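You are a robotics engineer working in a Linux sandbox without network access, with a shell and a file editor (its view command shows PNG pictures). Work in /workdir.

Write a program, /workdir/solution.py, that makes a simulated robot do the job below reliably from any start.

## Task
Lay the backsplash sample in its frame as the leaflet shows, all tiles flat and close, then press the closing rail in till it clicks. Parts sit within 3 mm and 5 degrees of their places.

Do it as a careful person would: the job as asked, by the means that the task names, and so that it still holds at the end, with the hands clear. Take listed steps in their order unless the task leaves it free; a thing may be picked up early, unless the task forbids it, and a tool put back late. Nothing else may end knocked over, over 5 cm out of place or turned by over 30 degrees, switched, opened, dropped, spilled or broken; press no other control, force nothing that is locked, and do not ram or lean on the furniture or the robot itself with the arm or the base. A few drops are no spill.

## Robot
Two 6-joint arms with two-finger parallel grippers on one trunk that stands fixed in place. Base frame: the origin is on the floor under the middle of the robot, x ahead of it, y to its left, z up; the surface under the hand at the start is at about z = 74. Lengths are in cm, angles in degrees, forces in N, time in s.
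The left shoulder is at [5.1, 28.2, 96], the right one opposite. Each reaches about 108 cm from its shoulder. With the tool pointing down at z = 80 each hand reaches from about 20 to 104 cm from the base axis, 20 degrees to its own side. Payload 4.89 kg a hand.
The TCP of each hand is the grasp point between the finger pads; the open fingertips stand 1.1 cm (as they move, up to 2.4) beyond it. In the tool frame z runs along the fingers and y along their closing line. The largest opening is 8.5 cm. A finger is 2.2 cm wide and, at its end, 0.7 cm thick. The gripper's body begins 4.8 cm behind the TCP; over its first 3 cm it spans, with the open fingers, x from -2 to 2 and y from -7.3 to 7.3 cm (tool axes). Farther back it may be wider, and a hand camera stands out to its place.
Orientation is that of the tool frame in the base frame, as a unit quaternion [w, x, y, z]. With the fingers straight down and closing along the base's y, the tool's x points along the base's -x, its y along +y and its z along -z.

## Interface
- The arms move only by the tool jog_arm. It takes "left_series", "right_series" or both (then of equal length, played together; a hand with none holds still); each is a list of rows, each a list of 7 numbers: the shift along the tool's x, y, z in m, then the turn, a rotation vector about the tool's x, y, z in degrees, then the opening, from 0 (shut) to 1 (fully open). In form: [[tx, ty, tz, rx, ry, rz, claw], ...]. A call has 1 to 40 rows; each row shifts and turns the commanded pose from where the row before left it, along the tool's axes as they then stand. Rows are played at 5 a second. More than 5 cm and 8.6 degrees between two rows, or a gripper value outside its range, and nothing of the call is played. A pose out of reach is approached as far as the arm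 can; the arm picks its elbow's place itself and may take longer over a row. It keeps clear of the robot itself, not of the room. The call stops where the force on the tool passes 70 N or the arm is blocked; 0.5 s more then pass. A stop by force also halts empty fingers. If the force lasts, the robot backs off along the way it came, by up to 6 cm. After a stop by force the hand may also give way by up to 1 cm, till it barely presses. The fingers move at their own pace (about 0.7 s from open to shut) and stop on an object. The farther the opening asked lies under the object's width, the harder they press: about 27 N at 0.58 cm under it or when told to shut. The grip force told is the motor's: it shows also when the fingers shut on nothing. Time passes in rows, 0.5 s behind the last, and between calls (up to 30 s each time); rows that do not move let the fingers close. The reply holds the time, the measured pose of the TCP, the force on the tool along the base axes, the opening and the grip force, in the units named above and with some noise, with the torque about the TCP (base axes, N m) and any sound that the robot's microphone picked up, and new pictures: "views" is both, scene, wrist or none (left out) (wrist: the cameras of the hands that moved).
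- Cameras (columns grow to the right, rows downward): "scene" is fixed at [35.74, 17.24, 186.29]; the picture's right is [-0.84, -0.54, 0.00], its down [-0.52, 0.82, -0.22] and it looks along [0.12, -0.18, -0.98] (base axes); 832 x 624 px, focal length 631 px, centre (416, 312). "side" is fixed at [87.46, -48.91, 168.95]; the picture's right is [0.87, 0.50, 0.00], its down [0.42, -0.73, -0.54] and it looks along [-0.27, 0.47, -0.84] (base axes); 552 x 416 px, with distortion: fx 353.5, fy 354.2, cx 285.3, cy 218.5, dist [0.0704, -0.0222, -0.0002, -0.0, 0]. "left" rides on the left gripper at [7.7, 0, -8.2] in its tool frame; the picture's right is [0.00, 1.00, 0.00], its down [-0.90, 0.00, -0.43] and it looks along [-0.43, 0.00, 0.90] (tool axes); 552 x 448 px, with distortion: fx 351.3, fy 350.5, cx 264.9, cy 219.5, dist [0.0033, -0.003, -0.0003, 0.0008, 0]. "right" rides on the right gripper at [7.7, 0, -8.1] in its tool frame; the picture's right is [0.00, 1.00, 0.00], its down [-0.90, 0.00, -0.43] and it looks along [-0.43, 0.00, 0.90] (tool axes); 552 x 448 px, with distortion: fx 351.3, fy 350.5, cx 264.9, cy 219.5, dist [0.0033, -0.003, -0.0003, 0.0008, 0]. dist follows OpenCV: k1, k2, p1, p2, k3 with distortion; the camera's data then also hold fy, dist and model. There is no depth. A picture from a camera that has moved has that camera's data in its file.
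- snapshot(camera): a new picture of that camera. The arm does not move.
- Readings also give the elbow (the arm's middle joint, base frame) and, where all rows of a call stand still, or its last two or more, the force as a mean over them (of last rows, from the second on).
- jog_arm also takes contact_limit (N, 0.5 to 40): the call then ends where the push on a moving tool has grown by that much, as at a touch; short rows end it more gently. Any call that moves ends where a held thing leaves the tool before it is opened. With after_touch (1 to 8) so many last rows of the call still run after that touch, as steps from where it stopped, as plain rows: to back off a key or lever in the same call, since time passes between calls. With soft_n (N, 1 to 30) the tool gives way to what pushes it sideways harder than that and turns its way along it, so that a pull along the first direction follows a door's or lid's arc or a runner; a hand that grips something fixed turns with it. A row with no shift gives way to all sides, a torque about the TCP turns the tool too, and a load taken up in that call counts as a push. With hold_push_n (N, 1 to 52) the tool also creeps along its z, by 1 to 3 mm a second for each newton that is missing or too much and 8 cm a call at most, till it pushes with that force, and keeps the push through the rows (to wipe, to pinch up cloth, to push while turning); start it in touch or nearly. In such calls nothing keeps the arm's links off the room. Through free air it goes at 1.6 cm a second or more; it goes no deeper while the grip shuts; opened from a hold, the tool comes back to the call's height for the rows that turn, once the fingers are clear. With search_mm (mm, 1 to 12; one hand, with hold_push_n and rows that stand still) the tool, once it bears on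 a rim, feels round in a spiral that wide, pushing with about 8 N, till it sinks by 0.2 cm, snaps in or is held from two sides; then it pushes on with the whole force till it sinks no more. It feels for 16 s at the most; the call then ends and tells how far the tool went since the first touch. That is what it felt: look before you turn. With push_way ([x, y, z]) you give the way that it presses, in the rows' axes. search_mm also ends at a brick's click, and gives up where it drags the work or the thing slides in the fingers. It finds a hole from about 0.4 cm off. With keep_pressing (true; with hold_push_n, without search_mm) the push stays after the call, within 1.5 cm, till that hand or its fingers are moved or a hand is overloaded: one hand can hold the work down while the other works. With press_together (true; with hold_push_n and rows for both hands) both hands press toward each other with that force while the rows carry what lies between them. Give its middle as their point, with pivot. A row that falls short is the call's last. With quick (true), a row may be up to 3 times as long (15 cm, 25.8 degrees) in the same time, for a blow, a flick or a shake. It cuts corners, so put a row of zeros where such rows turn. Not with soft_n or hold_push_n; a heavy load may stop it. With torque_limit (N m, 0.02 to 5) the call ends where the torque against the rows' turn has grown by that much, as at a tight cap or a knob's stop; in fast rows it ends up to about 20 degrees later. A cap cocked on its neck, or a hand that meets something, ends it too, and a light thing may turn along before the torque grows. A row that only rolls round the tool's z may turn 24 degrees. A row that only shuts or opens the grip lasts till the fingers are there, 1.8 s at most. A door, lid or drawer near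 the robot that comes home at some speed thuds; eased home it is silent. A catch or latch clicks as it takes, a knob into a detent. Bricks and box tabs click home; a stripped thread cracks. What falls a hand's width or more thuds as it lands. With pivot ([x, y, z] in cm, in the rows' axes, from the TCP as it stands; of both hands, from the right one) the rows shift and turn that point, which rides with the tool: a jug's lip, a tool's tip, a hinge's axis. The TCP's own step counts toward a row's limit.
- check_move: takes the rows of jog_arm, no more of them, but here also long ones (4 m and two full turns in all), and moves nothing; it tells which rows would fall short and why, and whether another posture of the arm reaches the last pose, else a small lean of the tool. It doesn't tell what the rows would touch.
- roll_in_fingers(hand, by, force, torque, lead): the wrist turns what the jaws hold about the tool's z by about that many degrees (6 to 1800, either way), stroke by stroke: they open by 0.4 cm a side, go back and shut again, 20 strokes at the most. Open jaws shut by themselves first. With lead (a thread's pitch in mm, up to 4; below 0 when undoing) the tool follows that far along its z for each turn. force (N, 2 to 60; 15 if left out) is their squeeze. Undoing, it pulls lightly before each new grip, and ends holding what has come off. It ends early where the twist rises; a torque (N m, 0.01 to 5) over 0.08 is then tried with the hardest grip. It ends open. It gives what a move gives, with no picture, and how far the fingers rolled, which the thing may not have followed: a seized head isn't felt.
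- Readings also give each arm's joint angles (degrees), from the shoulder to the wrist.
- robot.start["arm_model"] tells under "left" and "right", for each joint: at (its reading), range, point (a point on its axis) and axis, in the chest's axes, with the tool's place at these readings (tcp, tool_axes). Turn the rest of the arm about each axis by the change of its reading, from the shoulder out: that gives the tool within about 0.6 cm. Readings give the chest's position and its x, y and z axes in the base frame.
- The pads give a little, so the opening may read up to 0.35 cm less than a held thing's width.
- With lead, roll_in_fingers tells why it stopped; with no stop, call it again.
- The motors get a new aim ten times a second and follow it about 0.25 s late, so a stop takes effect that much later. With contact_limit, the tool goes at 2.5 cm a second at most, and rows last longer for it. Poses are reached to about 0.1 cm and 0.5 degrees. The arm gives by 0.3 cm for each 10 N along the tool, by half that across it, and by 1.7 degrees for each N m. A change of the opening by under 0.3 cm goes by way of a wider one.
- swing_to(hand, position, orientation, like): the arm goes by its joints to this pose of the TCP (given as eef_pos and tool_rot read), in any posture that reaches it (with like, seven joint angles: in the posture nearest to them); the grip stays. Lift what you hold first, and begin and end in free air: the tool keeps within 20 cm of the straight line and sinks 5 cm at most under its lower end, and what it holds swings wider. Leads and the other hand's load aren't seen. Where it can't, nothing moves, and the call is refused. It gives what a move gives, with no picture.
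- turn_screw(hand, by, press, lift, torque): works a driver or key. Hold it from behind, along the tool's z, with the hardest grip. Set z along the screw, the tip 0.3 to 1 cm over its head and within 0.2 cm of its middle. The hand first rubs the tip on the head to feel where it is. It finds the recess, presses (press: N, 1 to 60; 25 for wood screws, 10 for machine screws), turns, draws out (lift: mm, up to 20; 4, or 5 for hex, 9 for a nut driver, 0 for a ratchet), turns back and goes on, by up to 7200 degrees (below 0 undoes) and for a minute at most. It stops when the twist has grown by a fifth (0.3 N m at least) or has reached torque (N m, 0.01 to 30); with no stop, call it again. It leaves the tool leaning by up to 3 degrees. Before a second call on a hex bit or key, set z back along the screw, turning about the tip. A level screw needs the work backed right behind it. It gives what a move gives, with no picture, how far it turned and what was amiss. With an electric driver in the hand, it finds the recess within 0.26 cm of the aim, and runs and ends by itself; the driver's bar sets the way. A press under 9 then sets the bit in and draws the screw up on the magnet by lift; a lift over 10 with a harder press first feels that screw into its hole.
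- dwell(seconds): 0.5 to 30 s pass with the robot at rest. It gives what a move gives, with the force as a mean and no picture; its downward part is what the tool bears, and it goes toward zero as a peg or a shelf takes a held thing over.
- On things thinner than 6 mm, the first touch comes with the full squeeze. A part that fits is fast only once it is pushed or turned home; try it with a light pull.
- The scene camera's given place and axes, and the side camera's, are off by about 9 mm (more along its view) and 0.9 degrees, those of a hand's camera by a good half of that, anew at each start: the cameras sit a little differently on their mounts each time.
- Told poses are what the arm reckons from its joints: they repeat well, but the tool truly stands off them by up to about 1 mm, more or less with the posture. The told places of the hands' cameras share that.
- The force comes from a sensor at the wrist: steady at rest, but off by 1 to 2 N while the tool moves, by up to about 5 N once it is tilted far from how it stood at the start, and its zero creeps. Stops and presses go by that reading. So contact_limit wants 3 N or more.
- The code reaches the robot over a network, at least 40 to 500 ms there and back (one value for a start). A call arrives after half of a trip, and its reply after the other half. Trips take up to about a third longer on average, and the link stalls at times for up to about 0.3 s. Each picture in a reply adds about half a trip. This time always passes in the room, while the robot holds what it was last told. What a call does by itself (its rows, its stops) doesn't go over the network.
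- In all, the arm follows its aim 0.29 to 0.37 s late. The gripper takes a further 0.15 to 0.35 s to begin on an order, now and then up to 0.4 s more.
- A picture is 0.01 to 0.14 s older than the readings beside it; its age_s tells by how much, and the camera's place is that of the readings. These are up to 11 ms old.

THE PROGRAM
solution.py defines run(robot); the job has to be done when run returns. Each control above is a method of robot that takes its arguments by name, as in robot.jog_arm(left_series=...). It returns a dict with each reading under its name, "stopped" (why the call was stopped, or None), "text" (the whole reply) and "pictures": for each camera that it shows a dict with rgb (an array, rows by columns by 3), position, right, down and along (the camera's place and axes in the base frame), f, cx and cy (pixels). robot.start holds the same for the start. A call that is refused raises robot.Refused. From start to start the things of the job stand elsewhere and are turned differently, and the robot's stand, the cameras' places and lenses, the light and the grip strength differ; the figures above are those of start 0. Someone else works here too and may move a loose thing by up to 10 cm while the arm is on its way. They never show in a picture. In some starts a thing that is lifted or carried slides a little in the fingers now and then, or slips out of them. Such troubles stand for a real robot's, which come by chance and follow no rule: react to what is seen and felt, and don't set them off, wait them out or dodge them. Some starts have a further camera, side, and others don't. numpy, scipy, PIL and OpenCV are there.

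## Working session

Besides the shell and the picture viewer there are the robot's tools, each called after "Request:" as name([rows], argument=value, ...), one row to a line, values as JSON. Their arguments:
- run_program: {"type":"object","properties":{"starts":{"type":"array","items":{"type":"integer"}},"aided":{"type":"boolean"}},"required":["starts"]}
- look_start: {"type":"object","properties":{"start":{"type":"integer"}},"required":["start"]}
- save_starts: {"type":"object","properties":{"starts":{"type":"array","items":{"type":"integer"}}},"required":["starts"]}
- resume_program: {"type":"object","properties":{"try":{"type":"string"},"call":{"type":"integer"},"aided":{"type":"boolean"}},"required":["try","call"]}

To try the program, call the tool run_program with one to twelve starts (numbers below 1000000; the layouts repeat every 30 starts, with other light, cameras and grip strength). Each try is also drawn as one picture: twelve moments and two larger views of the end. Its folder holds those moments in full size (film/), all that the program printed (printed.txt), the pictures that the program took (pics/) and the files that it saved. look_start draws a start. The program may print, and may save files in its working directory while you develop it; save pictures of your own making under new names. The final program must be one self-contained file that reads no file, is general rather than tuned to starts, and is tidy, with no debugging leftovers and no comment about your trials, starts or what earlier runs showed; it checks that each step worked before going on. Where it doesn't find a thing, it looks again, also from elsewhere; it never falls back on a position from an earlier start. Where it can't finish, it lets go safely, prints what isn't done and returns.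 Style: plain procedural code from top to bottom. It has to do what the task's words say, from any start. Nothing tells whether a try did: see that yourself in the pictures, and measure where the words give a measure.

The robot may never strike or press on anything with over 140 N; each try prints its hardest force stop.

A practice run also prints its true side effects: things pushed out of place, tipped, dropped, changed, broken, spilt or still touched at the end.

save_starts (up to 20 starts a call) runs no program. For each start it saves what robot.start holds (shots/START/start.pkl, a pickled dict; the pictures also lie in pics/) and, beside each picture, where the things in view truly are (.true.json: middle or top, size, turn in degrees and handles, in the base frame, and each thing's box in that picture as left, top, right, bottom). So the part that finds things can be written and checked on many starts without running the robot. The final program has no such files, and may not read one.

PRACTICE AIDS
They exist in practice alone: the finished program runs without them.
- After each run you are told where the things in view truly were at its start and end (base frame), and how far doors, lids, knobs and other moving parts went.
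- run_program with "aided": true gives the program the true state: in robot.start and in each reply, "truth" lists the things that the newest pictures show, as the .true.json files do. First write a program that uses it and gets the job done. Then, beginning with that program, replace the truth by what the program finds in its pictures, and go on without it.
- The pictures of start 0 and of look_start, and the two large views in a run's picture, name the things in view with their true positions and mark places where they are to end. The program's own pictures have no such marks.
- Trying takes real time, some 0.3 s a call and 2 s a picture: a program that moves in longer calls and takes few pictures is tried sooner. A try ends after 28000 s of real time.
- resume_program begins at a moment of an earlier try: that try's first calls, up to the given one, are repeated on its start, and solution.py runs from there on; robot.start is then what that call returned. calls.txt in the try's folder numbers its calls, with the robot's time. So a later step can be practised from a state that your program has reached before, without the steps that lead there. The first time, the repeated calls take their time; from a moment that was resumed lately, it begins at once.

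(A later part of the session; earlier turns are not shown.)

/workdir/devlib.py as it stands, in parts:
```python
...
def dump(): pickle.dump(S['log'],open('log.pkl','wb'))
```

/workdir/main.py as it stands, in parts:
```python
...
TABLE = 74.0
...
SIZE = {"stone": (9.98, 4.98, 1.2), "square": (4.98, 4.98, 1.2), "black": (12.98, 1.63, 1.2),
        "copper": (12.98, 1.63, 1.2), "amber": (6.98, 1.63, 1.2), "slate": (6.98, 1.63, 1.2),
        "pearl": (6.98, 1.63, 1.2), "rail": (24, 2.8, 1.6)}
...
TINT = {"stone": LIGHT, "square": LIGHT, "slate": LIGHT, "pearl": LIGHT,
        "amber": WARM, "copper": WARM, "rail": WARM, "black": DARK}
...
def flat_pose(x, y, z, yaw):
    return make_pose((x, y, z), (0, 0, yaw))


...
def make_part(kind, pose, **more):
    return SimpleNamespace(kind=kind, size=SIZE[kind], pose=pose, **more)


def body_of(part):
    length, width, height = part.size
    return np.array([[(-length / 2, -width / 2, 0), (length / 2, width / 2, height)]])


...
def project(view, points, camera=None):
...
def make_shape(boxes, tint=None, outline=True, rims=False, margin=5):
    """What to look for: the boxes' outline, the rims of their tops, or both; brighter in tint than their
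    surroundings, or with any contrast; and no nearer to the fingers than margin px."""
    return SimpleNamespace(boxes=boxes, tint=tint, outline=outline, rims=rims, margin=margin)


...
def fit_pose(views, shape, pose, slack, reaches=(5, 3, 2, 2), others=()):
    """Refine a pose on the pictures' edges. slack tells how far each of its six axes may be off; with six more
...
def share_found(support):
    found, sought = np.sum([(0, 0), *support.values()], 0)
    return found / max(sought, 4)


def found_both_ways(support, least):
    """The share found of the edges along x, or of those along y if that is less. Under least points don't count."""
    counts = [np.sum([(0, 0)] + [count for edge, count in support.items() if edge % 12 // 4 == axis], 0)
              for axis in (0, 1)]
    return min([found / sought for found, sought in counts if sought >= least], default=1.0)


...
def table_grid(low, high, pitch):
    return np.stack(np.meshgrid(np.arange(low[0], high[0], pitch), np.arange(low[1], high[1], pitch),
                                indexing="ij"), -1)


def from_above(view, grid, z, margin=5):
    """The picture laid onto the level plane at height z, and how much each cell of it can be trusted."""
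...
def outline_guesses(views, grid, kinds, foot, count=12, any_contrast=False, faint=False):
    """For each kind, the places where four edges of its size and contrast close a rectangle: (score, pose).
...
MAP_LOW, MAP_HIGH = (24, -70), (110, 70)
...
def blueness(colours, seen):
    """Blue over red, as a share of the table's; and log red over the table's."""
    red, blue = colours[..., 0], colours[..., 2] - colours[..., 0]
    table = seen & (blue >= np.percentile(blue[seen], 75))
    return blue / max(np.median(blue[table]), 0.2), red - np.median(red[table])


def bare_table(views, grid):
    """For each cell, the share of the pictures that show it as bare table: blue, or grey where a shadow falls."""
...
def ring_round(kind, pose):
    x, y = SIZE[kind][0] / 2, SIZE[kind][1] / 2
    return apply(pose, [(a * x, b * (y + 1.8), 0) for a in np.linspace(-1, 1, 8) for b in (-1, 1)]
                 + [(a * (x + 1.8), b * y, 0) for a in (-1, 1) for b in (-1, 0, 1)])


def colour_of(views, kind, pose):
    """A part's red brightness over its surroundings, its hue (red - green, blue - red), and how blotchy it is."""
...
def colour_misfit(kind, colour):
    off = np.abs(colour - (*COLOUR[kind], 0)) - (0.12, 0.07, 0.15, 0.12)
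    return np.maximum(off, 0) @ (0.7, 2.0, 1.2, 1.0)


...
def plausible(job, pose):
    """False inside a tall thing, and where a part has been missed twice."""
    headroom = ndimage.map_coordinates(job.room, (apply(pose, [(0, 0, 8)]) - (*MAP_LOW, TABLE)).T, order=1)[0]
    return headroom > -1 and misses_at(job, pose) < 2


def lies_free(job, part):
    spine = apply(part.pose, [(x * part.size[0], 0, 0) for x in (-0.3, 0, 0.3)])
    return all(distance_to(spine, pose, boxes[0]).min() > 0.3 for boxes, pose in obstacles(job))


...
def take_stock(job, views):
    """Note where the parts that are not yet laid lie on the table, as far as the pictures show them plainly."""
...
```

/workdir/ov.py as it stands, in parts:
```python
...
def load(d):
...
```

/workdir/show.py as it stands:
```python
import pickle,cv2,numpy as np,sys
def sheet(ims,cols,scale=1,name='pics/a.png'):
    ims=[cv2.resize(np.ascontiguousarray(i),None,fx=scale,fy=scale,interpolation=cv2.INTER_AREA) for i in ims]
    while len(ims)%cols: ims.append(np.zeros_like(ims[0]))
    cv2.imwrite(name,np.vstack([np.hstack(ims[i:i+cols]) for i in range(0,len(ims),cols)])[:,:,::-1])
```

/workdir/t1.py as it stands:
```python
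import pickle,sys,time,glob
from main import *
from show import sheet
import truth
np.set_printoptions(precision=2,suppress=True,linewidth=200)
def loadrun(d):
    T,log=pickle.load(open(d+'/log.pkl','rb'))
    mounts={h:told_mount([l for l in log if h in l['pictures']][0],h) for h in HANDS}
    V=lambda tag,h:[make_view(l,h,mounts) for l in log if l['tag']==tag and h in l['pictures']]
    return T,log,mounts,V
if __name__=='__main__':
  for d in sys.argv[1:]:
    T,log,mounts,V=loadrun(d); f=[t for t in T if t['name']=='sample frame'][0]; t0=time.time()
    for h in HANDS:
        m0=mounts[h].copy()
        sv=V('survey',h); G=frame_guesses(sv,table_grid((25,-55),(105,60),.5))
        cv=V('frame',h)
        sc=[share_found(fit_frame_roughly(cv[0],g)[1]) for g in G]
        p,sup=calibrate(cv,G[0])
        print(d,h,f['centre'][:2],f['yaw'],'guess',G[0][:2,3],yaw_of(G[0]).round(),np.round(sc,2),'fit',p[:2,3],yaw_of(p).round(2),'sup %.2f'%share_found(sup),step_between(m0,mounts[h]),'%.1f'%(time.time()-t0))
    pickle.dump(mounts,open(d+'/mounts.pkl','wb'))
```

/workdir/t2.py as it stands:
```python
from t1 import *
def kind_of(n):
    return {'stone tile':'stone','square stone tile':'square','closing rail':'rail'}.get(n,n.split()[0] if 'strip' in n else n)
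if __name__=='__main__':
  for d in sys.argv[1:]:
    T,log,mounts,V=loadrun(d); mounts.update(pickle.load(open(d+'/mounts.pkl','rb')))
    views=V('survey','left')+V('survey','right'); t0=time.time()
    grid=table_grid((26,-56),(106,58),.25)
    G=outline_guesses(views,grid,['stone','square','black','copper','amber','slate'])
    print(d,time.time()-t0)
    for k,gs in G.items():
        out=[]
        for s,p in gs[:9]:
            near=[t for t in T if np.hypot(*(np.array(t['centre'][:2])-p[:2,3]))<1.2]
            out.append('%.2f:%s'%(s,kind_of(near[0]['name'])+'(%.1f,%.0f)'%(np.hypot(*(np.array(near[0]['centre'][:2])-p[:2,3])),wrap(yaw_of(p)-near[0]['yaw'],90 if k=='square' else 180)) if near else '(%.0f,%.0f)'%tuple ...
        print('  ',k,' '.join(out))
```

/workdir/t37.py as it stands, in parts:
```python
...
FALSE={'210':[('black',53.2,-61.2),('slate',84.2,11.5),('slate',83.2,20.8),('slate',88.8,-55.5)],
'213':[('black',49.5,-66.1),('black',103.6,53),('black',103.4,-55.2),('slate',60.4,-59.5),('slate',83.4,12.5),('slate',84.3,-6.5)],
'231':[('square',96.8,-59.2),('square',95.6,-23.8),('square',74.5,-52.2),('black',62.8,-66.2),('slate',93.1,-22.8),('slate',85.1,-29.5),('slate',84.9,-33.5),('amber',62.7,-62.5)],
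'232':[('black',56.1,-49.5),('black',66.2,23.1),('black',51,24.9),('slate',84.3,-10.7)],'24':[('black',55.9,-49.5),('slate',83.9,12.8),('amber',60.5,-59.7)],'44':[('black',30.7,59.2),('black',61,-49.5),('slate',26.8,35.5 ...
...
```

```bash
cd /workdir && cat src/b_vision.py
```

```text
# ---------------------------------------------------------------- pictures

def tool_pose(reading, hand):
    w, x, y, z = reading[hand + "_tool_rot"]
    return make_pose(reading[hand + "_eef_pos"], Rotation.from_quat((x, y, z, w)).as_rotvec(degrees=True))


def told_mount(reading, hand):
    picture = reading["pictures"][hand]
    axes = Rotation.from_matrix(np.array([picture[k] for k in ("right", "down", "along")]).T)
    return np.linalg.inv(tool_pose(reading, hand)) @ make_pose(picture["position"], axes.as_rotvec(degrees=True))


def make_view(reading, hand, mounts):
    """A hand camera's picture with all that is needed to measure in it. mounts is shared and refined later."""
    picture = reading["pictures"][hand]
    log = np.log(cv2.GaussianBlur(np.asarray(picture["rgb"], np.float32), (0, 0), 0.7) + 12)
    return {"hand": hand, "mounts": mounts, "tool": tool_pose(reading, hand), "opening": reading[hand + "_width"],
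            "log": log, "focal": (picture["f"], picture.get("fy", picture["f"])),
            "centre": (picture["cx"], picture["cy"]), "dist": picture.get("dist", np.zeros(5))}


def camera_of(view):
    return view["tool"] @ view["mounts"][view["hand"]]


def project(view, points, camera=None):
    camera = camera_of(view) if camera is None else camera
    local = (points - camera[:3, 3]) @ camera[:3, :3]
    ray = np.clip(local[..., :2] / np.maximum(local[..., 2:], 0.5), -2, 2)
    a, b = ray[..., 0], ray[..., 1]
    k1, k2, p1, p2, k3 = view["dist"]
    r = a * a + b * b
    gain = 1 + r * (k1 + r * (k2 + r * k3))
    bent = np.stack([a * gain + 2 * p1 * a * b + p2 * (r + 2 * a * a),
                     b * gain + 2 * p2 * a * b + p1 * (r + 2 * b * b)], -1)
    return bent * view["focal"] + view["centre"]


def sample(image, pixels):
    pixels = np.asarray(pixels, np.float32)
    sheet = pixels.reshape(-1, pixels.shape[-2], 2)
    return cv2.remap(image, sheet, None, cv2.INTER_LINEAR).reshape(pixels.shape[:-1] + image.shape[2:])


def unhidden(view, margin=5):
    """1 where the picture shows the scene, 0 on the hand's own fingers and along the border."""
    half, tip = view["opening"] / 2, tip_depth(view["opening"])
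    mask = np.zeros(view["log"].shape[:2], np.float32)
    mask[4:-4, 4:-4] = 1
    for side in (-1, 1):
        for box in ([(-1.1, half, tip - 3.8), (1.1, half + 0.7, tip)],
                    [(-0.8, half, tip - 3.5), (0.8, half + 1.4, tip - 0.7)],
                    [(-1.4, half, tip - 6.0), (1.4, half + 2.0, tip - 3.5)],
                    [(-1.4, half, tip - 6.5), (1.4, half + 4.5, tip - 4.0)]):
            outline = project(view, apply(view["tool"], corners(np.array(box)) * (1, side, 1)))
            outline = cv2.convexHull(np.round(outline).astype(np.int32))
            cv2.fillConvexPoly(mask, outline, 0)
            cv2.polylines(mask, [outline], True, 0, 2 * margin)
    return mask


# ---------------------------------------------------------------- fitting boxes to the edges in pictures

def make_shape(boxes, tint=None, outline=True, rims=False, margin=5):
    """What to look for: the boxes' outline, the rims of their tops, or both; brighter in tint than their
    surroundings, or with any contrast; and no nearer to the fingers than margin px."""
    return SimpleNamespace(boxes=boxes, tint=tint, outline=outline, rims=rims, margin=margin)


FRAME_OUTLINE = make_shape(FRAME[:4], BROWN, margin=25)
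FRAME_RIMS = make_shape(FRAME, outline=False, rims=True, margin=8)


def blocked(eye, points, boxes):
    """Which points a box hides from the eye (all in the boxes' axes)."""
    way = points - eye + 1e-9
    hits = (boxes[:, :, None] + np.array([0.02, -0.02])[:, None, None] - eye) / way
    enter, leave = hits.min(1).max(-1), hits.max(1).min(-1)
    return ((enter < leave) & (enter < 1) & (leave > 0)).any(0)


def outline_points(view, shape, pose, others=(), spacing=7):
    """Points on a shape's visible edges: their place, outward normal in the picture, and edge number."""
    eye = camera_of(view)[:3, 3]
    local_eye = apply(np.linalg.inv(pose), eye)
    points, alongs, outs, numbers = [], [], [], []
    for index, box in enumerate(shape.boxes):
        facing = np.array([local_eye < box[0], local_eye > box[1]])
        for axis in range(3):
            a, b = (axis + 1) % 3, (axis + 2) % 3
            for i, j in ((0, 0), (0, 1), (1, 0), (1, 1)):
                on_top = (a, i) == (2, 1) or (b, j) == (2, 1)
                if not ((shape.rims and on_top) or (shape.outline and facing[i, a] != facing[j, b])):
                    continue
                ends = box.copy()
                ends[:, a], ends[:, b] = box[i, a], box[j, b]
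                count = int(np.linalg.norm(np.diff(project(view, apply(pose, ends)), axis=0)) / spacing)
                share = (np.arange(1, count) / max(count, 1))[:, None]
                points += list(ends[0] + share * (ends[1] - ends[0]))
                alongs += [np.eye(3)[axis]] * len(share)
                out = np.eye(3)[a] * (2 * i - 1) + np.eye(3)[b] * (2 * j - 1)
                outs += [out * (1, 1, not on_top)] * len(share)
                numbers += [12 * index + 4 * axis + 2 * i + j] * len(share)
    if not points:
        return np.zeros((0, 3)), np.zeros((0, 2)), np.zeros(0, int)
    points, numbers = np.array(points), np.array(numbers)
    world = apply(pose, points)
    pixels = project(view, world)
    along = project(view, apply(pose, points + 0.01 * np.array(alongs))) - pixels
    out = project(view, apply(pose, points + 0.01 * np.array(outs))) - pixels
    normals = along[:, ::-1] * (1, -1) / (np.linalg.norm(along, axis=1, keepdims=True) + 1e-12)
    normals *= np.sign((normals * out).sum(1, keepdims=True))
    seen = (sample(unhidden(view, shape.margin), pixels) > 0.99) & ~blocked(local_eye, points, shape.boxes)
    for other_boxes, other_pose in others:
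        into = np.linalg.inv(other_pose)
        seen &= ~blocked(apply(into, eye), apply(into, world), other_boxes)
    return points[seen], normals[seen], numbers[seen]


def edge_profiles(view, pixels, normals, reach, tint):
    """Edge strength from -reach to reach px along each normal, in steps of half a pixel."""
    across = np.arange(-2 * reach - 2, 2 * reach + 3) / 2
    spots = pixels[:, None] + across[:, None] * normals[:, None]
    along = normals[:, None, ::-1] * (1, -1)
    colours = np.mean([sample(view["log"], spots + k * along) for k in range(-3, 4)], 0)
    fall = (colours[:, :-4] - colours[:, 4:]) / 2
    strength = np.linalg.norm(fall, axis=2) / 1.5 if tint is None else np.maximum(fall @ tint, 0)
    return strength * sample(unhidden(view, 1), spots[:, 2:-2])


def nearest_edges(profiles, reach):
    """The offset of the best edge in each profile, and its strength (0 where there is none)."""
    offsets = np.arange(-2 * reach + 1, 2 * reach) / 2
    before, here, after = profiles[:, :-2], profiles[:, 1:-1], profiles[:, 2:]
    peaks = here * ((here >= before) & (here > after) & (here > 0.02))
    best = np.arange(len(here)), np.argmax(peaks * np.exp(-(offsets / reach) ** 2), 1)
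    bend = np.minimum(before[best] - 2 * here[best] + after[best], -1e-6)
    return offsets[best[1]] + np.clip((before[best] - after[best]) / bend / 4, -0.25, 0.25), peaks[best]


def search_pose(views, shape, pose, steps, others=()):
    """Of the poses that the given steps lead to, the one whose outline lies on the most edges."""
    score = np.zeros(len(steps))
    for view in views:
        points, normals, _ = outline_points(view, shape, pose, others, spacing=10)
        if not len(points):
            continue
        pixels = project(view, apply(pose, points))
        rates = [((project(view, apply(moved(pose, 0.01 * e), points)) - pixels) * normals).sum(1) * 100
                 for e in np.eye(6)]
        offsets = steps @ np.array(rates)
        reach = int(np.abs(offsets).max()) + 2
        profiles = edge_profiles(view, pixels, normals, reach, shape.tint)
        profiles = ndimage.gaussian_filter1d(profiles / (profiles + 0.08), 2, axis=1)
        score += profiles[np.arange(len(points)), np.round(2 * (offsets + reach)).astype(int)].sum(1)
    return moved(pose, steps[np.argmax(score)])


def step_grid(*spans):
    """All steps on a grid; each span is (axis, limit, pitch)."""
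    values = [np.zeros(1)] * 6
    for axis, limit, pitch in spans:
        values[axis] = np.arange(-round(limit / pitch), round(limit / pitch) + 1) * pitch
    return np.stack(np.meshgrid(*values), -1).reshape(-1, 6)


def solve(marks, pose, slack, step, scale):
    """The step of the pose (first six) and of the camera mount (last six) that lays points on their marks."""
    def misfit(x):
        there = moved(pose, x[:6])
        return np.concatenate([((project(view, apply(there, points), moved(camera_of(view), x[6:])) - found)
                                * normals).sum(1) for view, points, found, normals, _ in marks])

    free = np.flatnonzero(slack)
    weight = np.concatenate([mark[4] for mark in marks])
    step = step.copy()
    for _ in range(4):
        error = misfit(step)
        rates = np.array([(misfit(step + 1e-3 * np.eye(12)[k]) - error) * 1e3 for k in free])
        weighted = rates * weight / (1 + (error / scale) ** 2)
        prior = 1 / slack[free] ** 2
        step[free] -= np.linalg.solve(weighted @ rates.T + np.diag(prior), weighted @ error + prior * step[free])
    return step, misfit(step)


def fit_pose(views, shape, pose, slack, reaches=(5, 3, 2, 2), others=()):
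    """Refine a pose on the pictures' edges. slack tells how far each of its six axes may be off; with six more
    values the camera's mount is refined too. Returns the pose and, for each edge, how much of it was found."""
    slack = np.r_[slack, np.zeros(12 - len(slack))]
    step, support = np.zeros(12), {}
    for reach in reaches:
        now = moved(pose, step[:6])
        marks, numbers = [], []
        for view in views:
            points, normals, number = outline_points(view, shape, now, others)
            if len(points):
                pixels = project(view, apply(now, points))
                profiles = edge_profiles(view, pixels, normals, reach + 1, shape.tint)
                offsets, strength = nearest_edges(profiles, reach + 1)
                marks.append((view, points, pixels + offsets[:, None] * normals, normals, strength / (strength + 0.06)))
                numbers.append(number)
        if not marks:
            return pose, {}
        step, error = solve(marks, pose, slack, step, max(0.6, reach / 4))
        if slack[6:].any():
            mounts, hand = views[0]["mounts"], views[0]["hand"]
            mounts[hand], step[6:] = moved(mounts[hand], step[6:]), 0
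        good = (np.abs(error) < 1.3) & (np.concatenate([mark[4] for mark in marks]) > 0.3)
        numbers = np.concatenate(numbers)
        support = {k: (good[numbers == k].sum(), (numbers == k).sum()) for k in np.unique(numbers)}
    return moved(pose, step[:6]), support


def share_found(support):
    found, sought = np.sum([(0, 0), *support.values()], 0)
    return found / max(sought, 4)


def found_both_ways(support, least):
    """The share found of the edges along x, or of those along y if that is less. Under least points don't count."""
    counts = [np.sum([(0, 0)] + [count for edge, count in support.items() if edge % 12 // 4 == axis], 0)
              for axis in (0, 1)]
    return min([found / sought for found, sought in counts if sought >= least], default=1.0)


def best_both_ways(support):
    """The share found of the best edge along x, or of the best along y if that is less."""
    return min(max([found / sought for edge, (found, sought) in support.items()
                    if edge % 12 // 4 == axis and sought >= 2], default=1.0) for axis in (0, 1))


# ---------------------------------------------------------------- finding things on the table

def table_grid(low, high, pitch):
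    return np.stack(np.meshgrid(np.arange(low[0], high[0], pitch), np.arange(low[1], high[1], pitch),
                                indexing="ij"), -1)


def from_above(view, grid, z, margin=5):
    """The picture laid onto the level plane at height z, and how much each cell of it can be trusted."""
    points = np.concatenate([grid, np.full(grid.shape[:2] + (1,), z)], -1)
    pixels = project(view, points)
    ray = camera_of(view)[:3, 3] - points
    sharpness = (ray[..., 2] / (ray ** 2).sum(-1) * 46) ** 2 * (ray[..., 2] > 0.5 * np.linalg.norm(ray, axis=-1))
    return sample(view["log"], pixels), ((sample(unhidden(view, margin), pixels) > 0.99) * sharpness).astype("f")


def frame_guesses(views, grid):
    """Likely poses of the frame: where its U of brown walls matches best, in each quarter turn."""
    pitch = grid[1, 0, 0] - grid[0, 0, 0]
    total, trust = 0, 1e-3
    for view in views:
        colours, weight = from_above(view, grid, TABLE + WALL_TOP, 25)
        total, trust = total + weight * np.clip(colours[..., 0] - colours[..., 1], -0.2, 0.35), trust + weight
    redness = total / trust
    seen = (trust > 0.01).astype("f")
    around = cv2.GaussianBlur(redness * seen, (0, 0), 3 / pitch) / (cv2.GaussianBlur(seen, (0, 0), 3 / pitch) + 1e-3)
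    redness = (np.clip(redness - around, -0.12, 0.12) * seen).astype("f")
    patch = table_grid((-20, -20), (20.01, 20.01), pitch)
    patch = np.concatenate([patch, np.zeros(patch.shape[:2] + (1,))], -1)
    found = []
    for yaw in range(0, 360, 4):
        gap = np.min([distance_to(patch, flat_pose(0, 0, 0, yaw), box) for box in FRAME[1:4]], 0)
        wall, beside = gap < 0.1, (gap > 0.6) & (gap < 2.5)
        match = cv2.filter2D(redness, -1, (wall / wall.sum() - beside / beside.sum()).astype("f"),
                             borderType=cv2.BORDER_CONSTANT)
        found.append((match.max(), yaw, grid[np.unravel_index(match.argmax(), match.shape)]))
    guesses = []
    for match, yaw, place in sorted(found, key=lambda item: -item[0]):
        if all(abs(wrap(yaw - yaw_of(pose))) > 45 for pose in guesses):
            guesses.append(flat_pose(*place, TABLE, yaw))
    return guesses[:4]


def fit_frame_roughly(view, pose, others=()):
    """The frame in one picture from a camera whose mount may still be off."""
    steps = step_grid((0, 2.4, 0.15), (1, 2.4, 0.15), (2, 1.0, 0.5), (5, 4, 1))
    pose = search_pose([view], FRAME_OUTLINE, pose, steps, others)
    return fit_pose([view], FRAME_OUTLINE, pose, (1, 1, 1, 0.5, 0.5, 2), (8, 6, 4, 3), others)


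def label_contrast(view, pose):
    """How much whiter the header is in its middle than at its ends, as a list that is empty where it is hidden."""
    blues = []
    for spots in (np.linspace(-5, 5, 15), np.outer((-1, 1), (9.8, 10.3, 10.8, 11.3)).ravel()):
        pixels = project(view, apply(pose, [(u, 11.5, WALL_TOP) for u in spots]))
        blues.append(sample(view["log"], pixels)[sample(unhidden(view, 15), pixels) > 0.99, 2])
    return [np.percentile(blues[0], 70) - np.median(blues[1])] if min(map(len, blues)) > 2 else []


def frame_evidence(views, pose):
    """How many of the frame's edges the pictures show, weighted by how plainly the label is at the header."""
    edges, contrasts = 0, []
    for view in views:
        seen, support = fit_frame_roughly(view, pose)
        edges += sum(good for good, _ in support.values())
        contrasts += label_contrast(view, seen)
    return edges * (1 + np.clip(np.median(contrasts or [0]), 0, 0.7))


def calibrate(views, far_views, pose):
    """Refine a hand camera's mount from pictures of the frame taken with the hand turned different ways."""
    marks = []
    points = np.vstack([corners(box) for box in FRAME[:2]])
    for view in views:
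        seen, support = fit_frame_roughly(view, pose)
        for normal in np.eye(2):
            marks.append((view, points, project(view, apply(seen, points)), np.tile(normal, (len(points), 1)),
                          np.full(len(points), share_found(support) ** 4)))
    slack = np.array([2, 2, 0, 0, 0, 3, 0.6, 0.6, 0.6, 0.4, 0.4, 0.4])
    step, _ = solve(marks, pose, slack, np.zeros(12), 10)
    mounts, hand = views[0]["mounts"], views[0]["hand"]
    mounts[hand] = moved(mounts[hand], step[6:])
    pose, _ = fit_pose(views, FRAME_OUTLINE, moved(pose, step[:6]), slack, (8, 5, 4, 3))
    return fit_pose(views + far_views, FRAME_RIMS, pose, slack / 2, (4, 3, 2, 2))


def edge_maps(views, grid, heights):
    """For each picture: the colour gradients at a part's foot and at its top, their trust, and the way to the eye."""
    pitch = grid[1, 0, 0] - grid[0, 0, 0]
    maps = []
    for view in views:
        (foot, weight), (top, top_weight) = (from_above(view, grid, z) for z in heights)
        weight = cv2.erode(np.minimum(weight, top_weight), np.ones((5, 5)))
        slopes = [np.stack(np.gradient(cv2.GaussianBlur(colours, (0, 0), 0.18 / pitch), pitch, axis=(0, 1)), -1)
                  for colours in (foot, top)]
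        maps.append((slopes[0], slopes[1], weight, (camera_of(view)[:2, 3] - grid).astype("f")))
    return maps


def outline_guesses(views, grid, kinds, foot, count=12, any_contrast=False, faint=False):
    """For each kind, the places where four edges of its size and contrast close a rectangle: (score, pose).
    The search for faint outlines also counts weak edges, and is not put off by strong ones that cross them."""
    pitch = grid[1, 0, 0] - grid[0, 0, 0]
    maps = edge_maps(views, grid, (foot, foot + SIZE[kinds[0]][2]))
    trust = sum(weight for _, _, weight, _ in maps) + 0.02
    tints = sorted({TINT[kind] for kind in kinds})
    maps = [[np.einsum("xyck,tc->xytk", slope, np.float32(tints)) * (weight / trust)[..., None, None]
             for slope in (low, high)] + [eye] for low, high, weight, eye in maps]
    side = int(np.hypot(*grid.shape[:2])) + 2
    best = {kind: np.zeros(grid.shape[:2] + (2,), "f") for kind in kinds}
    for yaw in range(0, 180, 3):
        turn = cv2.getRotationMatrix2D(((grid.shape[1] - 1) / 2, (grid.shape[0] - 1) / 2), -yaw, 1)
        turn[:, 2] += (side - grid.shape[1]) / 2, (side - grid.shape[0]) / 2
        falls = []
        for angle in np.radians(yaw + np.array([0, 90, 180, 270])):
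            normal = np.float32([np.cos(angle), np.sin(angle)])
            slope = sum(np.where((eye @ normal > 0)[..., None, None], low, high) for low, high, eye in maps)
            fall = -(slope[..., 0] * normal[0] + slope[..., 1] * normal[1])
            if faint:
                edges = np.tanh(np.maximum(fall, 0) / 0.25) * (fall ** 2 / ((slope ** 2).sum(-1) + 1e-6)) ** 4
            else:
                edges = np.tanh(fall / 0.7)
            falls.append(cv2.warpAffine(edges, turn, (side, side)).reshape(side, side, -1))
        for kind in kinds:
            length, width = np.array(SIZE[kind][:2]) / pitch
            sides = []
            for k, fall in enumerate(falls):
                span, away = (width, length / 2) if k % 2 == 0 else (length, width / 2)
                box = (int(span * 0.85) | 1, 1)[::1 if k % 2 == 0 else -1]
                shift = np.float32([(1, 0, away * (0, 1, 0, -1)[k]), (0, 1, away * (1, 0, -1, 0)[k])])
                edge = cv2.blur(fall[..., tints.index(TINT[kind])], box)
                sides.append(cv2.warpAffine(np.abs(edge) if any_contrast else edge, shift, (side, side),
                                            flags=cv2.INTER_LINEAR | cv2.WARP_INVERSE_MAP))
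            score = cv2.warpAffine(0.6 * np.mean(sides, 0) + 0.4 * np.min(sides, 0), turn, grid.shape[1::-1],
                                   flags=cv2.INTER_LINEAR | cv2.WARP_INVERSE_MAP)
            better = score > best[kind][..., 0]
            best[kind][better] = np.stack([score[better], np.full(better.sum(), yaw)], -1)
    guesses = {}
    for kind, table in best.items():
        peaks = (table[..., 0] == ndimage.maximum_filter(table[..., 0], int(2.5 / pitch))) & (table[..., 0] > 0.2)
        order = np.argsort(-table[peaks][:, 0])[:count]
        guesses[kind] = [(score, flat_pose(*place, foot, yaw))
                         for (score, yaw), place in zip(table[peaks][order], grid[peaks][order])]
    return guesses
```

```bash
cd /workdir && cat t37.py; cat ov.py | head -40; ls runs | tail -30; nproc; cat strip.py; cat chk.py
```

```text
from ov import *
import main
FALSE={'210':[('black',53.2,-61.2),('slate',84.2,11.5),('slate',83.2,20.8),('slate',88.8,-55.5)],
'213':[('black',49.5,-66.1),('black',103.6,53),('black',103.4,-55.2),('slate',60.4,-59.5),('slate',83.4,12.5),('slate',84.3,-6.5)],
'231':[('square',96.8,-59.2),('square',95.6,-23.8),('square',74.5,-52.2),('black',62.8,-66.2),('slate',93.1,-22.8),('slate',85.1,-29.5),('slate',84.9,-33.5),('amber',62.7,-62.5)],
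'232':[('black',56.1,-49.5),('black',66.2,23.1),('black',51,24.9),('slate',84.3,-10.7)],'24':[('black',55.9,-49.5),('slate',83.9,12.8),('amber',60.5,-59.7)],'44':[('black',30.7,59.2),('black',61,-49.5),('slate',26.8,35.5)]}
from t2 import kind_of
for s,L in FALSE.items():
    d='runs/023_start'+s; calls,notes,T,view=load(d); pts,room=pickle.load(open(d+'/points.pkl','rb'))
    n=[n for n in notes if 'rated' in n][-1]; V=[view(i,n['mounts']) for i in n['views']]
    grid=table_grid(MAP_LOW,MAP_HIGH,1.0); bare=(bare_table(V,grid)>0.4).astype('f')
    near=cv2.blur(bare,(17,17))
    f=lambda x,y:'h%.0f n%.2f'%(ndimage.map_coordinates(room,[[x-24],[y+70],[8]],order=1)[0],near[int(x-24),int(y+70)])
    print(s,'false',*[f(x,y)+';' for k,x,y in L])
    print('   true',*[f(*t['centre'][:2])+';' for t in T if kind_of(t['name']) in SIZE])
    print('   copper',[(round(p.score,2),p.pose[:2,3]) for p in n['rated'] if p.kind=='copper'], [colour_of(V,'copper',flat_pose(*t['centre'][:2],74,t['yaw'])) for t in T if 'copper' in t['name']])
"""ov.py RUN PATTERN [cols] [scale] : overlays of notes whose text matches"""
import sys,re,pickle,glob
from main import *
from show import sheet
np.set_printoptions(precision=2,suppress=True,linewidth=200)
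def load(d):
    d=d if d.startswith('runs/') else 'runs/'+d
    calls,notes,T=pickle.load(open(d+'/log.pkl','rb'))
    files=[f for f in sorted(glob.glob(d+'/pics/*.png')) if '/000_' not in f]; idx=[i for i,c in enumerate(calls) if i and c['pictures']]; files=dict(zip(idx[::-1],files[::-1]))
    def view(i,mounts):
        r=dict(calls[i]); h=[c for c in r['pictures'] if c in HANDS][0]
        rgb=cv2.imread(files[i])[:,:,::-1]
        r['pictures']={h:dict(r['pictures'][h],rgb=rgb)}
        v=make_view(r,h,dict(mounts)); v['rgb']=rgb; v['call']=i
        return v
    return calls,notes,T,view
def draw(v,fits,others=(),up=1,gain=True,text=''):
    im=v['rgb'].astype('f')
    if gain: im=255*(im/255)**0.75
    im=cv2.resize(im.astype(np.uint8),None,fx=up,fy=up,interpolation=cv2.INTER_CUBIC)
    m=cv2.resize(unhidden(v),im.shape[1::-1]); cs,_=cv2.findContours((m<.5).astype(np.uint8),cv2.RETR_LIST,cv2.CHAIN_APPROX_SIMPLE); cv2.drawContours(im,cs,-1,(255,255,0),1)
    for (b,p),c in zip(fits,[(0,255,0),(255,0,255),(0,255,255),(255,0,0)]*5):
        pts,_,_=outline_points(v,b if hasattr(b,'boxes') else make_shape(b),p,others)
        if len(pts):
            for x,y in (project(v,apply(p,pts))+.5)*up-.5: cv2.circle(im,(int(x*16),int(y*16)),16,c,-1,cv2.LINE_AA,4)
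    cv2.putText(im,text,(4,16),0,.5,(255,255,255),1)
    return im
if __name__=='__main__':
    ims=[]
    for d in sys.argv[1].split(','):
        calls,notes,T,view=load(d); by={}
        for n in notes:
            if n['call'] is not None and re.search(sys.argv[2],n['text']): by.setdefault(n['call'],[]).append(n)
        for c,ns in by.items():
            ims.append(draw(view(c,ns[0]['mounts']),sum([n.get('fits',[]) for n in ns],[]),sum([list(n.get('others',[])) for n in ns],[]),text=d[-7:]+' '+ns[0]['text'][:40]))
    sheet(ims[:12],int(sys.argv[3]) if len(sys.argv)>3 else 3,float(sys.argv[4]) if len(sys.argv)>4 else 1)
014_start12
014_start13
014_start17
014_start19
014_start2
014_start26
014_start27
014_start37
014_start41
014_start5
014_start54
014_start8
015_start17
015_start27
016_start17
017_start27
018_start27
019_start27
020_start1
020_start20
020_start24
020_start28
020_start4
020_start6
023_start210
023_start213
023_start231
023_start232
023_start24
023_start44
2
import re
out = []
for line in open('main.py'):
    if re.match(r'\s*(if options: )?(note|checkpoint)\(', line): continue
    out.append(line)
open('solution.py', 'w').write(''.join(out))
"""chk.py RUNDIR... : short digest of the notes of runs"""
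import sys,re,glob
for pat in sys.argv[1:]:
  for d in sorted(glob.glob('runs/'+pat+'*')):
    print('==',d)
    try: L=open(d+'/notes.txt').read().splitlines()
    except OSError: continue
    for l in L:
        l=re.sub(r' sup (\S+).*',r' sup \1',l); w=l.split()[2]; num=lambda k:[float(x) for x in re.findall(r'-?\d+\.?\d*',l[l.index(w):])][k]
        show=w in('SAID','faint','early','not','fallen','fit','dragged','put','pressed','found','calibrated','parts','travel')
        if w=='travel': show=num(4)>120
        if w=='check': show=abs(num(1))>.16 or abs(num(0))>.2 or abs(num(2))>1.6
        if w=='frame': show=num(3)<.56 or max(abs(num(0)),abs(num(1)))>.3
        if w=='refit': show=num(4)<.5 or ('true' in l and (abs(num(5))>.3 or abs(num(6))>.2))
        if w=='grip': show=num(3)>150
        if w=='rail': show=True
        if w=='pushed': show='True' in l
        if show and l!=locals().get('prev'): print(l[:230])
        prev=l
    print(L[-1][:14])
```

```bash
cd /workdir && cat > t38.py <<'E'
from ov import *
import main
from t2 import kind_of
exec(open('t37.py').read().split('from t2')[0].split('import main')[1])
def sunlit(views, grid):
    lit, count = np.zeros(grid.shape[:2]), np.zeros(grid.shape[:2])
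    for view in views:
        colours, weight = from_above(view, grid, TABLE)
        lit += (weight > 0) & (colours[..., 2] > np.log(12 + 235))
        count += weight > 0
    return lit / np.maximum(count, 1)
ims=[]
for s,L in FALSE.items():
    d='runs/023_start'+s; calls,notes,T,view=load(d); pts,room=pickle.load(open(d+'/points.pkl','rb'))
    n=[n for n in notes if 'rated' in n][-1]; V=[view(i,n['mounts']) for i in n['views']]
    grid=table_grid(MAP_LOW,MAP_HIGH,0.5); lit=sunlit(V,grid)
    tot,w=0,1e-6
    for v in V:
        c,ww=from_above(v,grid,TABLE); tot=tot+np.exp(c)*ww[...,None]; w=w+ww
    im=np.clip(tot/w[...,None]-12,0,255).astype(np.uint8).copy()
    l=np.repeat((lit*255).astype(np.uint8)[...,None],3,2).copy()
    for k,x,y in L: 
        for a in (im,l): cv2.circle(a,(int((y+70)*2),int((x-24)*2)),2,(255,0,0),-1)
    for t in T:
        if kind_of(t['name']) in SIZE: cv2.circle(l,(int((t['centre'][1]+70)*2),int((t['centre'][0]-24)*2)),2,(0,255,0),-1)
    ims+= [im[::-1,::-1].copy(),l[::-1,::-1].copy()]
sheet(ims,4,1.6)
E
python3 t38.py
```

```text
(no output)
```

View /workdir/pics/a.png

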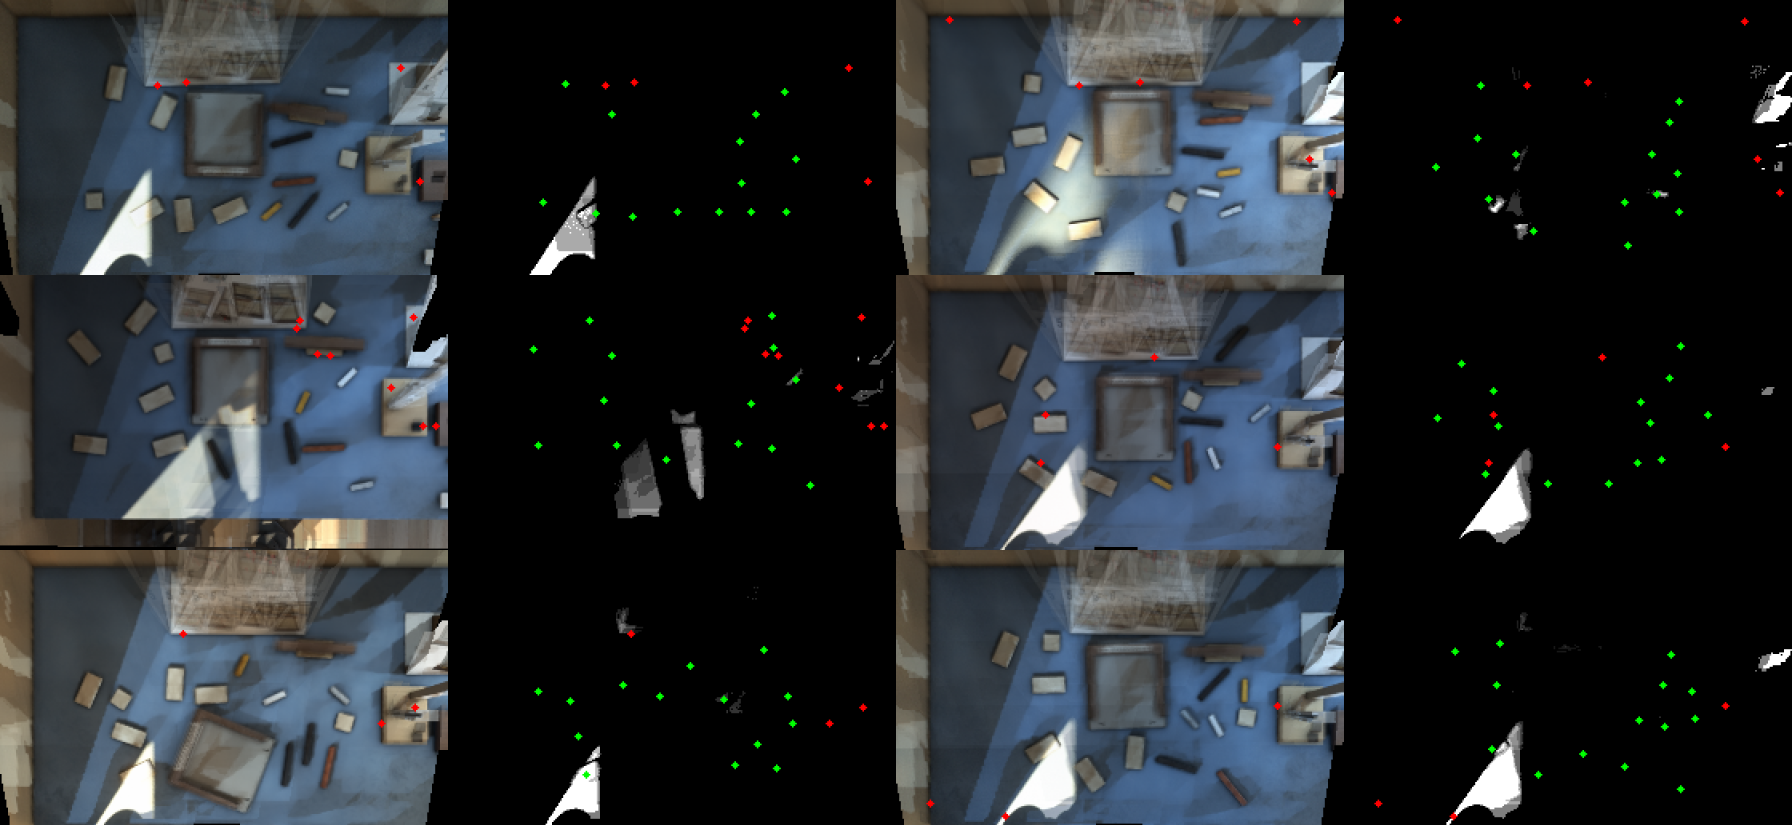

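```bash
cd /workdir && cat > t39.py <<'E'
from ov import *
import main
from t2 import kind_of
d='runs/023_start44'; calls,notes,T,view=load(d); pts,room=pickle.load(open(d+'/points.pkl','rb'))
for n in notes:
    if 'rated' in n:
        print(n['text'][:400])
        print([(p.kind,round(p.score,2),p.pose[:2,3].round(0)) for p in n['rated'] if np.linalg.norm(p.pose[:2,3]-[t for t in T if 'copper' in t['name']][0]['centre'][:2])<8])
print([(t['name'],t['centre']) for t in T if 'copper' in t['name'] or 'amber' in t['name']])
R=[]
main.note=lambda *a,**k:R.append((a,k))
n=[n for n in notes if 'rated' in n][-1]; V=[view(i,n['mounts']) for i in n['views']]
job=SimpleNamespace(room=room,frame=n['frame'],laid=[],loose=[],missed=[])
take_stock(job,V); print(R[-1][0]); print([(p.kind,round(p.score,2),p.pose[:2,3].round(0)) for p in sorted(R[-1][1]['rated'],key=lambda p:-p.score)])
E
python3 t39.py
```

```text
#49 t86 parts black(68,-30)1.16 pearl(55,-30)1.08 stone(78,35)1.02 square(81,21)0.91 slate(57,-22)0.90 stone(40,9)0.89 stone(46,-5)0.83 amber(66,-39)0.80 stone(68,22)0.80 black(43,-18)0.77 square(57,-40)0.75 rail(78,-32)0.64
[]
#62 t136 parts black(68,-30)1.15 pearl(55,-30)1.04 stone(78,35)1.00 square(81,21)0.89 stone(40,9)0.88 stone(46,-5)0.85 black(43,-18)0.85 stone(68,22)0.79 slate(57,-22)0.78 square(57,-40)0.73 amber(66,-39)0.71 rail(78,-32)0.58
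[]
#84 t189 parts black(68,-30)1.15 pearl(55,-30)1.06 stone(78,35)1.02 stone(40,9)0.91 stone(46,-5)0.90 square(81,21)0.89 amber(66,-39)0.86 slate(57,-22)0.80 stone(68,22)0.78 square(57,-40)0.73 rail(78,-32)0.66 black(43,-18)0.62
[]
#84 t189 parts pearl(55,-30)1.31 black(68,-30)1.25 stone(78,35)1.12 amber(66,-39)1.06 stone(46,-5)1.06 square(81,21)1.01 stone(40,9)1.01 square(57,-40)1.01 stone(68,22)1.01 slate(57,-22)1.01 copper(35,-35)0.88 black(43,-18)0.82 rail(78,-32)0.80
[('copper', np.float64(0.88), array([ 35., -35.]))]
[('amber strip', [65.6, -39.0, 74.6]), ('copper strip', [35.3, -35.1, 74.6])]
('parts', 12, ['stone', 'copper'], 'black(43,-18)0.62', 'rail(78,-32)0.66', 'square(57,-40)0.73', 'stone(68,22)0.78', 'slate(57,-22)0.80', 'amber(66,-39)0.86', 'square(81,21)0.89', 'stone(46,-5)0.90', 'stone(40,9)0.91', 'stone(78,35)1.02', 'pearl(55,-30)1.06', 'black(68,-30)1.15')
[('black', np.float64(1.15), array([ 68., -30.])), ('pearl', np.float64(1.06), array([ 55., -30.])), ('stone', np.float64(1.02), array([78., 35.])), ('pearl', np.float64(0.97), array([ 55., -30.])), ('stone', np.float64(0.91), array([40.,  9.])), ('stone', np.float64(0.9), array([46., -5.])), ('square', np.float64(0.89), array([81., 21.])), ('amber', np.float64(0.86), array([ 66., -39.])), ('slate', np.float64(0.8), array([ 57., -22.])), ('stone', np.float64(0.78), array([68., 22.])), ('square', np.float64(0.73), array([ 57., -40.])), ('rail', np.float64(0.66), array([ 78., -32.])), ('black', np.float64(0.62), array([ 43., -18.]))]
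```

```bash
cd /workdir && cat > t39.py <<'E'
from ov import *
import main
from t2 import kind_of
d='runs/023_start44'; calls,notes,T,view=load(d); pts,room=pickle.load(open(d+'/points.pkl','rb'))
t=[t for t in T if 'copper' in t['name']][0]
for n in [n for n in notes if 'rated' in n][:3]:
    V=[view(i,n['mounts']) for i in n['views']]
    grid=table_grid((24,-50),(50,-20),0.25)
    G=outline_guesses(V,grid,['copper'],TABLE)['copper']
    bare = (bare_table(V, table_grid(MAP_LOW, MAP_HIGH, 1.0)) > 0.4).astype("f")
    for s,p in G[:2]:
        c=colour_of(V,'copper',p); around = ndimage.map_coordinates(bare, (ring_round('copper', p)[:, :2] - MAP_LOW).T, order=0).mean()
        print(len(V),round(s,2),p[:2,3],c,colour_misfit('copper',c),around)
ims=[]
for v in V:
    px=project(v,np.array([t['centre']]))[0]
    if 0<px[0]<552 and 0<px[1]<448:
        im=cv2.copyMakeBorder(v['rgb'],100,100,100,100,cv2.BORDER_CONSTANT); x,y=int(px[0]),int(px[1]); ims.append(im[y:y+200,x:x+200].copy())
sheet(ims,6,1.5)
E
python3 t39.py
```

```text
14 0.67 [ 35.25 -35.  ] [ 0.31  0.26 -0.33  0.05] 0.5454838409423828 1.0
6 0.63 [ 35.25 -35.  ] [ 0.31  0.25 -0.31  0.05] 0.5871189727783203 1.0
16 0.69 [ 35.25 -35.  ] [ 0.3   0.28 -0.36  0.05] 0.4669400825500488 1.0
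```

View /workdir/pics/a.png

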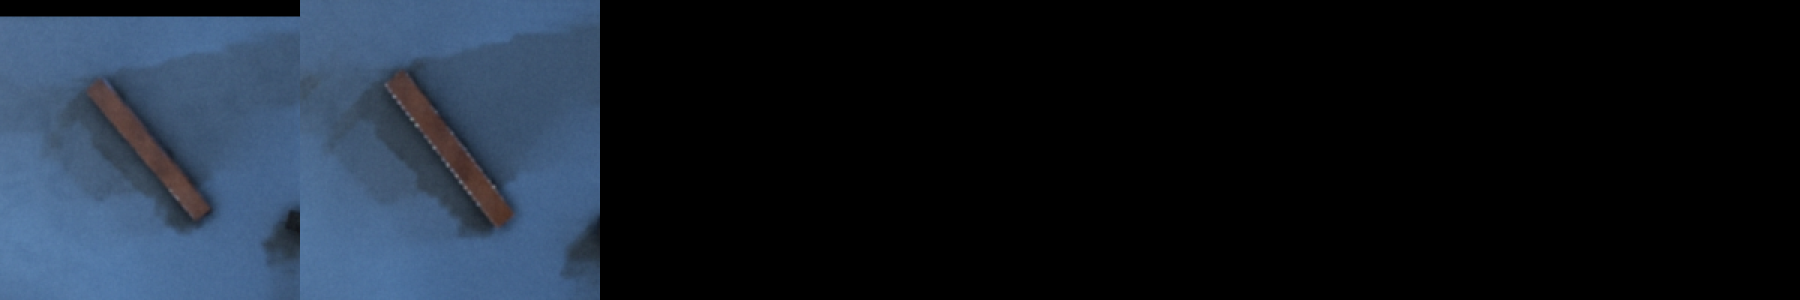

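```bash
cd /workdir && cat > t40.py <<'E'
from ov import *
import main
from t2 import kind_of
main.note=lambda *a,**k:None
out={}
for d in sorted(glob.glob('runs/023*')):
    calls,notes,T,view=load(d); pts,room=pickle.load(open(d+'/points.pkl','rb'))
    n=[n for n in notes if 'rated' in n][-1]; V=[view(i,n['mounts']) for i in n['views']]
    job=SimpleNamespace(room=room,frame=n['frame'],laid=[],loose=[],missed=[])
    grid=table_grid(MAP_LOW, MAP_HIGH, 0.25)
    G=outline_guesses(V,grid,['stone','square','black','copper','amber','slate'],TABLE,40,faint=True)
    out[d]=[]
    for kind in G:
        for s,pose in G[kind]:
            part=make_part(kind,pose,flat=True)
            if plausible(job,pose) and lies_free(job,part):
                shape = make_shape(body_of(part), TINT[kind], outline=False, rims=True)
                p, support = fit_pose(V, shape, pose, (0.3, 0.3, 0, 0, 0, 2), (3, 2))
                sc=(share_found(support) + found_both_ways(support, 1)) / 2
                if sc>0.4: out[d].append((kind,p,sc,s))
    pickle.dump(out,open('faint.pkl','wb')); print(d,len(out[d]),flush=True)
E
timeout 570 python3 t40.py
```

```text
runs/023_start210 63
runs/023_start213 56
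runs/023_start231 92
runs/023_start232 76
runs/023_start24 69
runs/023_start44 69
```

```bash
cd /workdir && cat > t41.py <<'E'
from ov import *
import main
from t2 import kind_of
out=pickle.load(open('faint.pkl','rb'))
def bare2(views, grid):
    bare, count = np.zeros(grid.shape[:2]), np.zeros(grid.shape[:2])
    for view in views:
        colours, weight = from_above(view, grid, TABLE)
        if weight.any():
            blue, red = blueness(colours, weight > 0)
            bare += ndimage.binary_opening((weight > 0) & (((red < 0.2) & (blue > -0.15)) | (blue > 0.5) | (red > float(sys.argv[1]))))
            count += weight > 0
    return bare / np.maximum(count, 1)
for d,L in out.items():
    calls,notes,T,view=load(d); pts,room=pickle.load(open(d+'/points.pkl','rb'))
    n=[n for n in notes if 'rated' in n][-1]; V=[view(i,n['mounts']) for i in n['views']]
    bare=(bare2(V,table_grid(MAP_LOW,MAP_HIGH,1.0))>0.4).astype('f')
    job=SimpleNamespace(room=room,frame=n['frame'],laid=[],missed=[],loose=[make_part(kind_of(t['name']),flat_pose(*t['centre'][:2],74,t['yaw'])) for t in T if kind_of(t['name']) in SIZE])
    tr,fa=[],[]
    for kind,p,sc,s in L:
        around=ndimage.map_coordinates(bare,(ring_round(kind,p)[:,:2]-MAP_LOW).T,order=0).mean()
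        ok=any(kind_of(t['name']).replace('pearl','slate')==kind and np.linalg.norm(p[:2,3]-t['centre'][:2])<0.8 for t in T)
        if ok: tr.append('%s %.2f/%.2f/%.2f'%(kind[:3],sc,around,s))
        elif lies_free(job,make_part(kind,p)) and sc>0.48 and around>0.55: fa.append('%s(%.0f,%.0f) %.2f/%.2f/%.2f'%(kind[:3],*p[:2,3],sc,around,s))
    print(d,'\n  T',*tr,'\n  F',*fa)
E
python3 t41.py 0.9
```

```text
runs/023_start210 
  T sto 0.89/1.00/0.98 sto 0.83/1.00/0.96 sto 0.89/1.00/0.94 sto 0.91/1.00/0.93 sto 0.54/1.00/0.37 squ 0.85/0.95/0.95 squ 0.92/1.00/0.90 bla 0.70/1.00/0.71 bla 0.63/1.00/0.60 cop 0.81/1.00/0.87 amb 0.56/1.00/0.83 sla 0.69/1.00/0.87 sla 0.91/1.00/0.81 
  F bla(53,-61) 0.51/0.59/0.68 sla(83,21) 0.50/0.59/0.33
runs/023_start213 
  T sto 0.92/1.00/0.97 sto 0.84/1.00/0.95 sto 0.81/0.55/0.88 sto 0.81/0.82/0.80 sto 0.89/0.68/0.76 squ 0.87/1.00/0.92 squ 0.91/1.00/0.92 bla 0.53/1.00/0.73 cop 0.71/0.95/0.81 amb 0.57/1.00/0.84 sla 0.68/1.00/0.83 sla 0.75/1.00/0.82 
  F bla(103,-55) 0.55/0.73/0.31
runs/023_start231 
  T sto 0.89/1.00/0.97 sto 0.64/1.00/0.97 sto 0.92/1.00/0.96 sto 0.81/1.00/0.96 sto 0.90/0.95/0.79 squ 1.00/1.00/0.94 squ 0.92/1.00/0.94 bla 0.52/1.00/0.82 bla 0.77/1.00/0.79 cop 0.91/1.00/0.81 amb 0.74/1.00/0.86 sla 1.00/1.00/0.88 sla 0.89/1.00/0.80 
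  F squ(96,-24) 0.50/0.68/0.30 bla(63,-66) 0.89/0.73/0.60 amb(60,-60) 0.56/0.59/0.31 amb(63,-63) 0.59/0.64/0.31 sla(85,-33) 0.71/0.59/0.36 sla(85,-29) 0.75/0.59/0.35 sla(60,-60) 0.60/0.59/0.34 sla(63,-62) 0.70/0.59/0.33
runs/023_start232 
  T sto 0.77/1.00/0.97 sto 0.91/1.00/0.97 sto 0.86/1.00/0.96 sto 0.81/1.00/0.89 sto 0.80/1.00/0.43 squ 0.93/1.00/0.96 squ 0.91/1.00/0.93 cop 0.76/1.00/0.84 amb 0.69/1.00/0.86 sla 0.83/1.00/0.85 sla 0.98/1.00/0.72 
  F bla(56,-49) 0.51/0.59/0.37 bla(51,25) 0.50/0.73/0.36 bla(66,23) 0.51/0.73/0.33
runs/023_start24 
  T sto 0.68/1.00/0.96 sto 0.88/0.91/0.96 sto 0.90/0.95/0.94 sto 0.93/1.00/0.89 sto 0.54/0.73/0.31 squ 0.93/1.00/0.93 squ 0.84/1.00/0.90 bla 0.63/1.00/0.79 bla 0.59/1.00/0.62 cop 0.81/1.00/0.81 amb 0.78/1.00/0.85 sla 0.97/1.00/0.85 sla 1.00/1.00/0.73 
  F bla(56,-50) 0.51/0.64/0.37
runs/023_start44 
  T sto 0.70/1.00/0.97 sto 0.91/1.00/0.96 sto 0.95/1.00/0.95 sto 0.89/1.00/0.89 sto 0.74/1.00/0.44 squ 0.84/1.00/0.96 squ 0.96/1.00/0.91 bla 0.72/1.00/0.74 bla 0.42/1.00/0.68 cop 0.70/1.00/0.84 amb 0.53/0.91/0.81 sla 0.93/1.00/0.91 sla 0.96/1.00/0.79 
  F bla(56,-49) 0.53/0.64/0.41 bla(61,-49) 0.50/0.64/0.31 sla(27,35) 0.51/0.77/0.32
```

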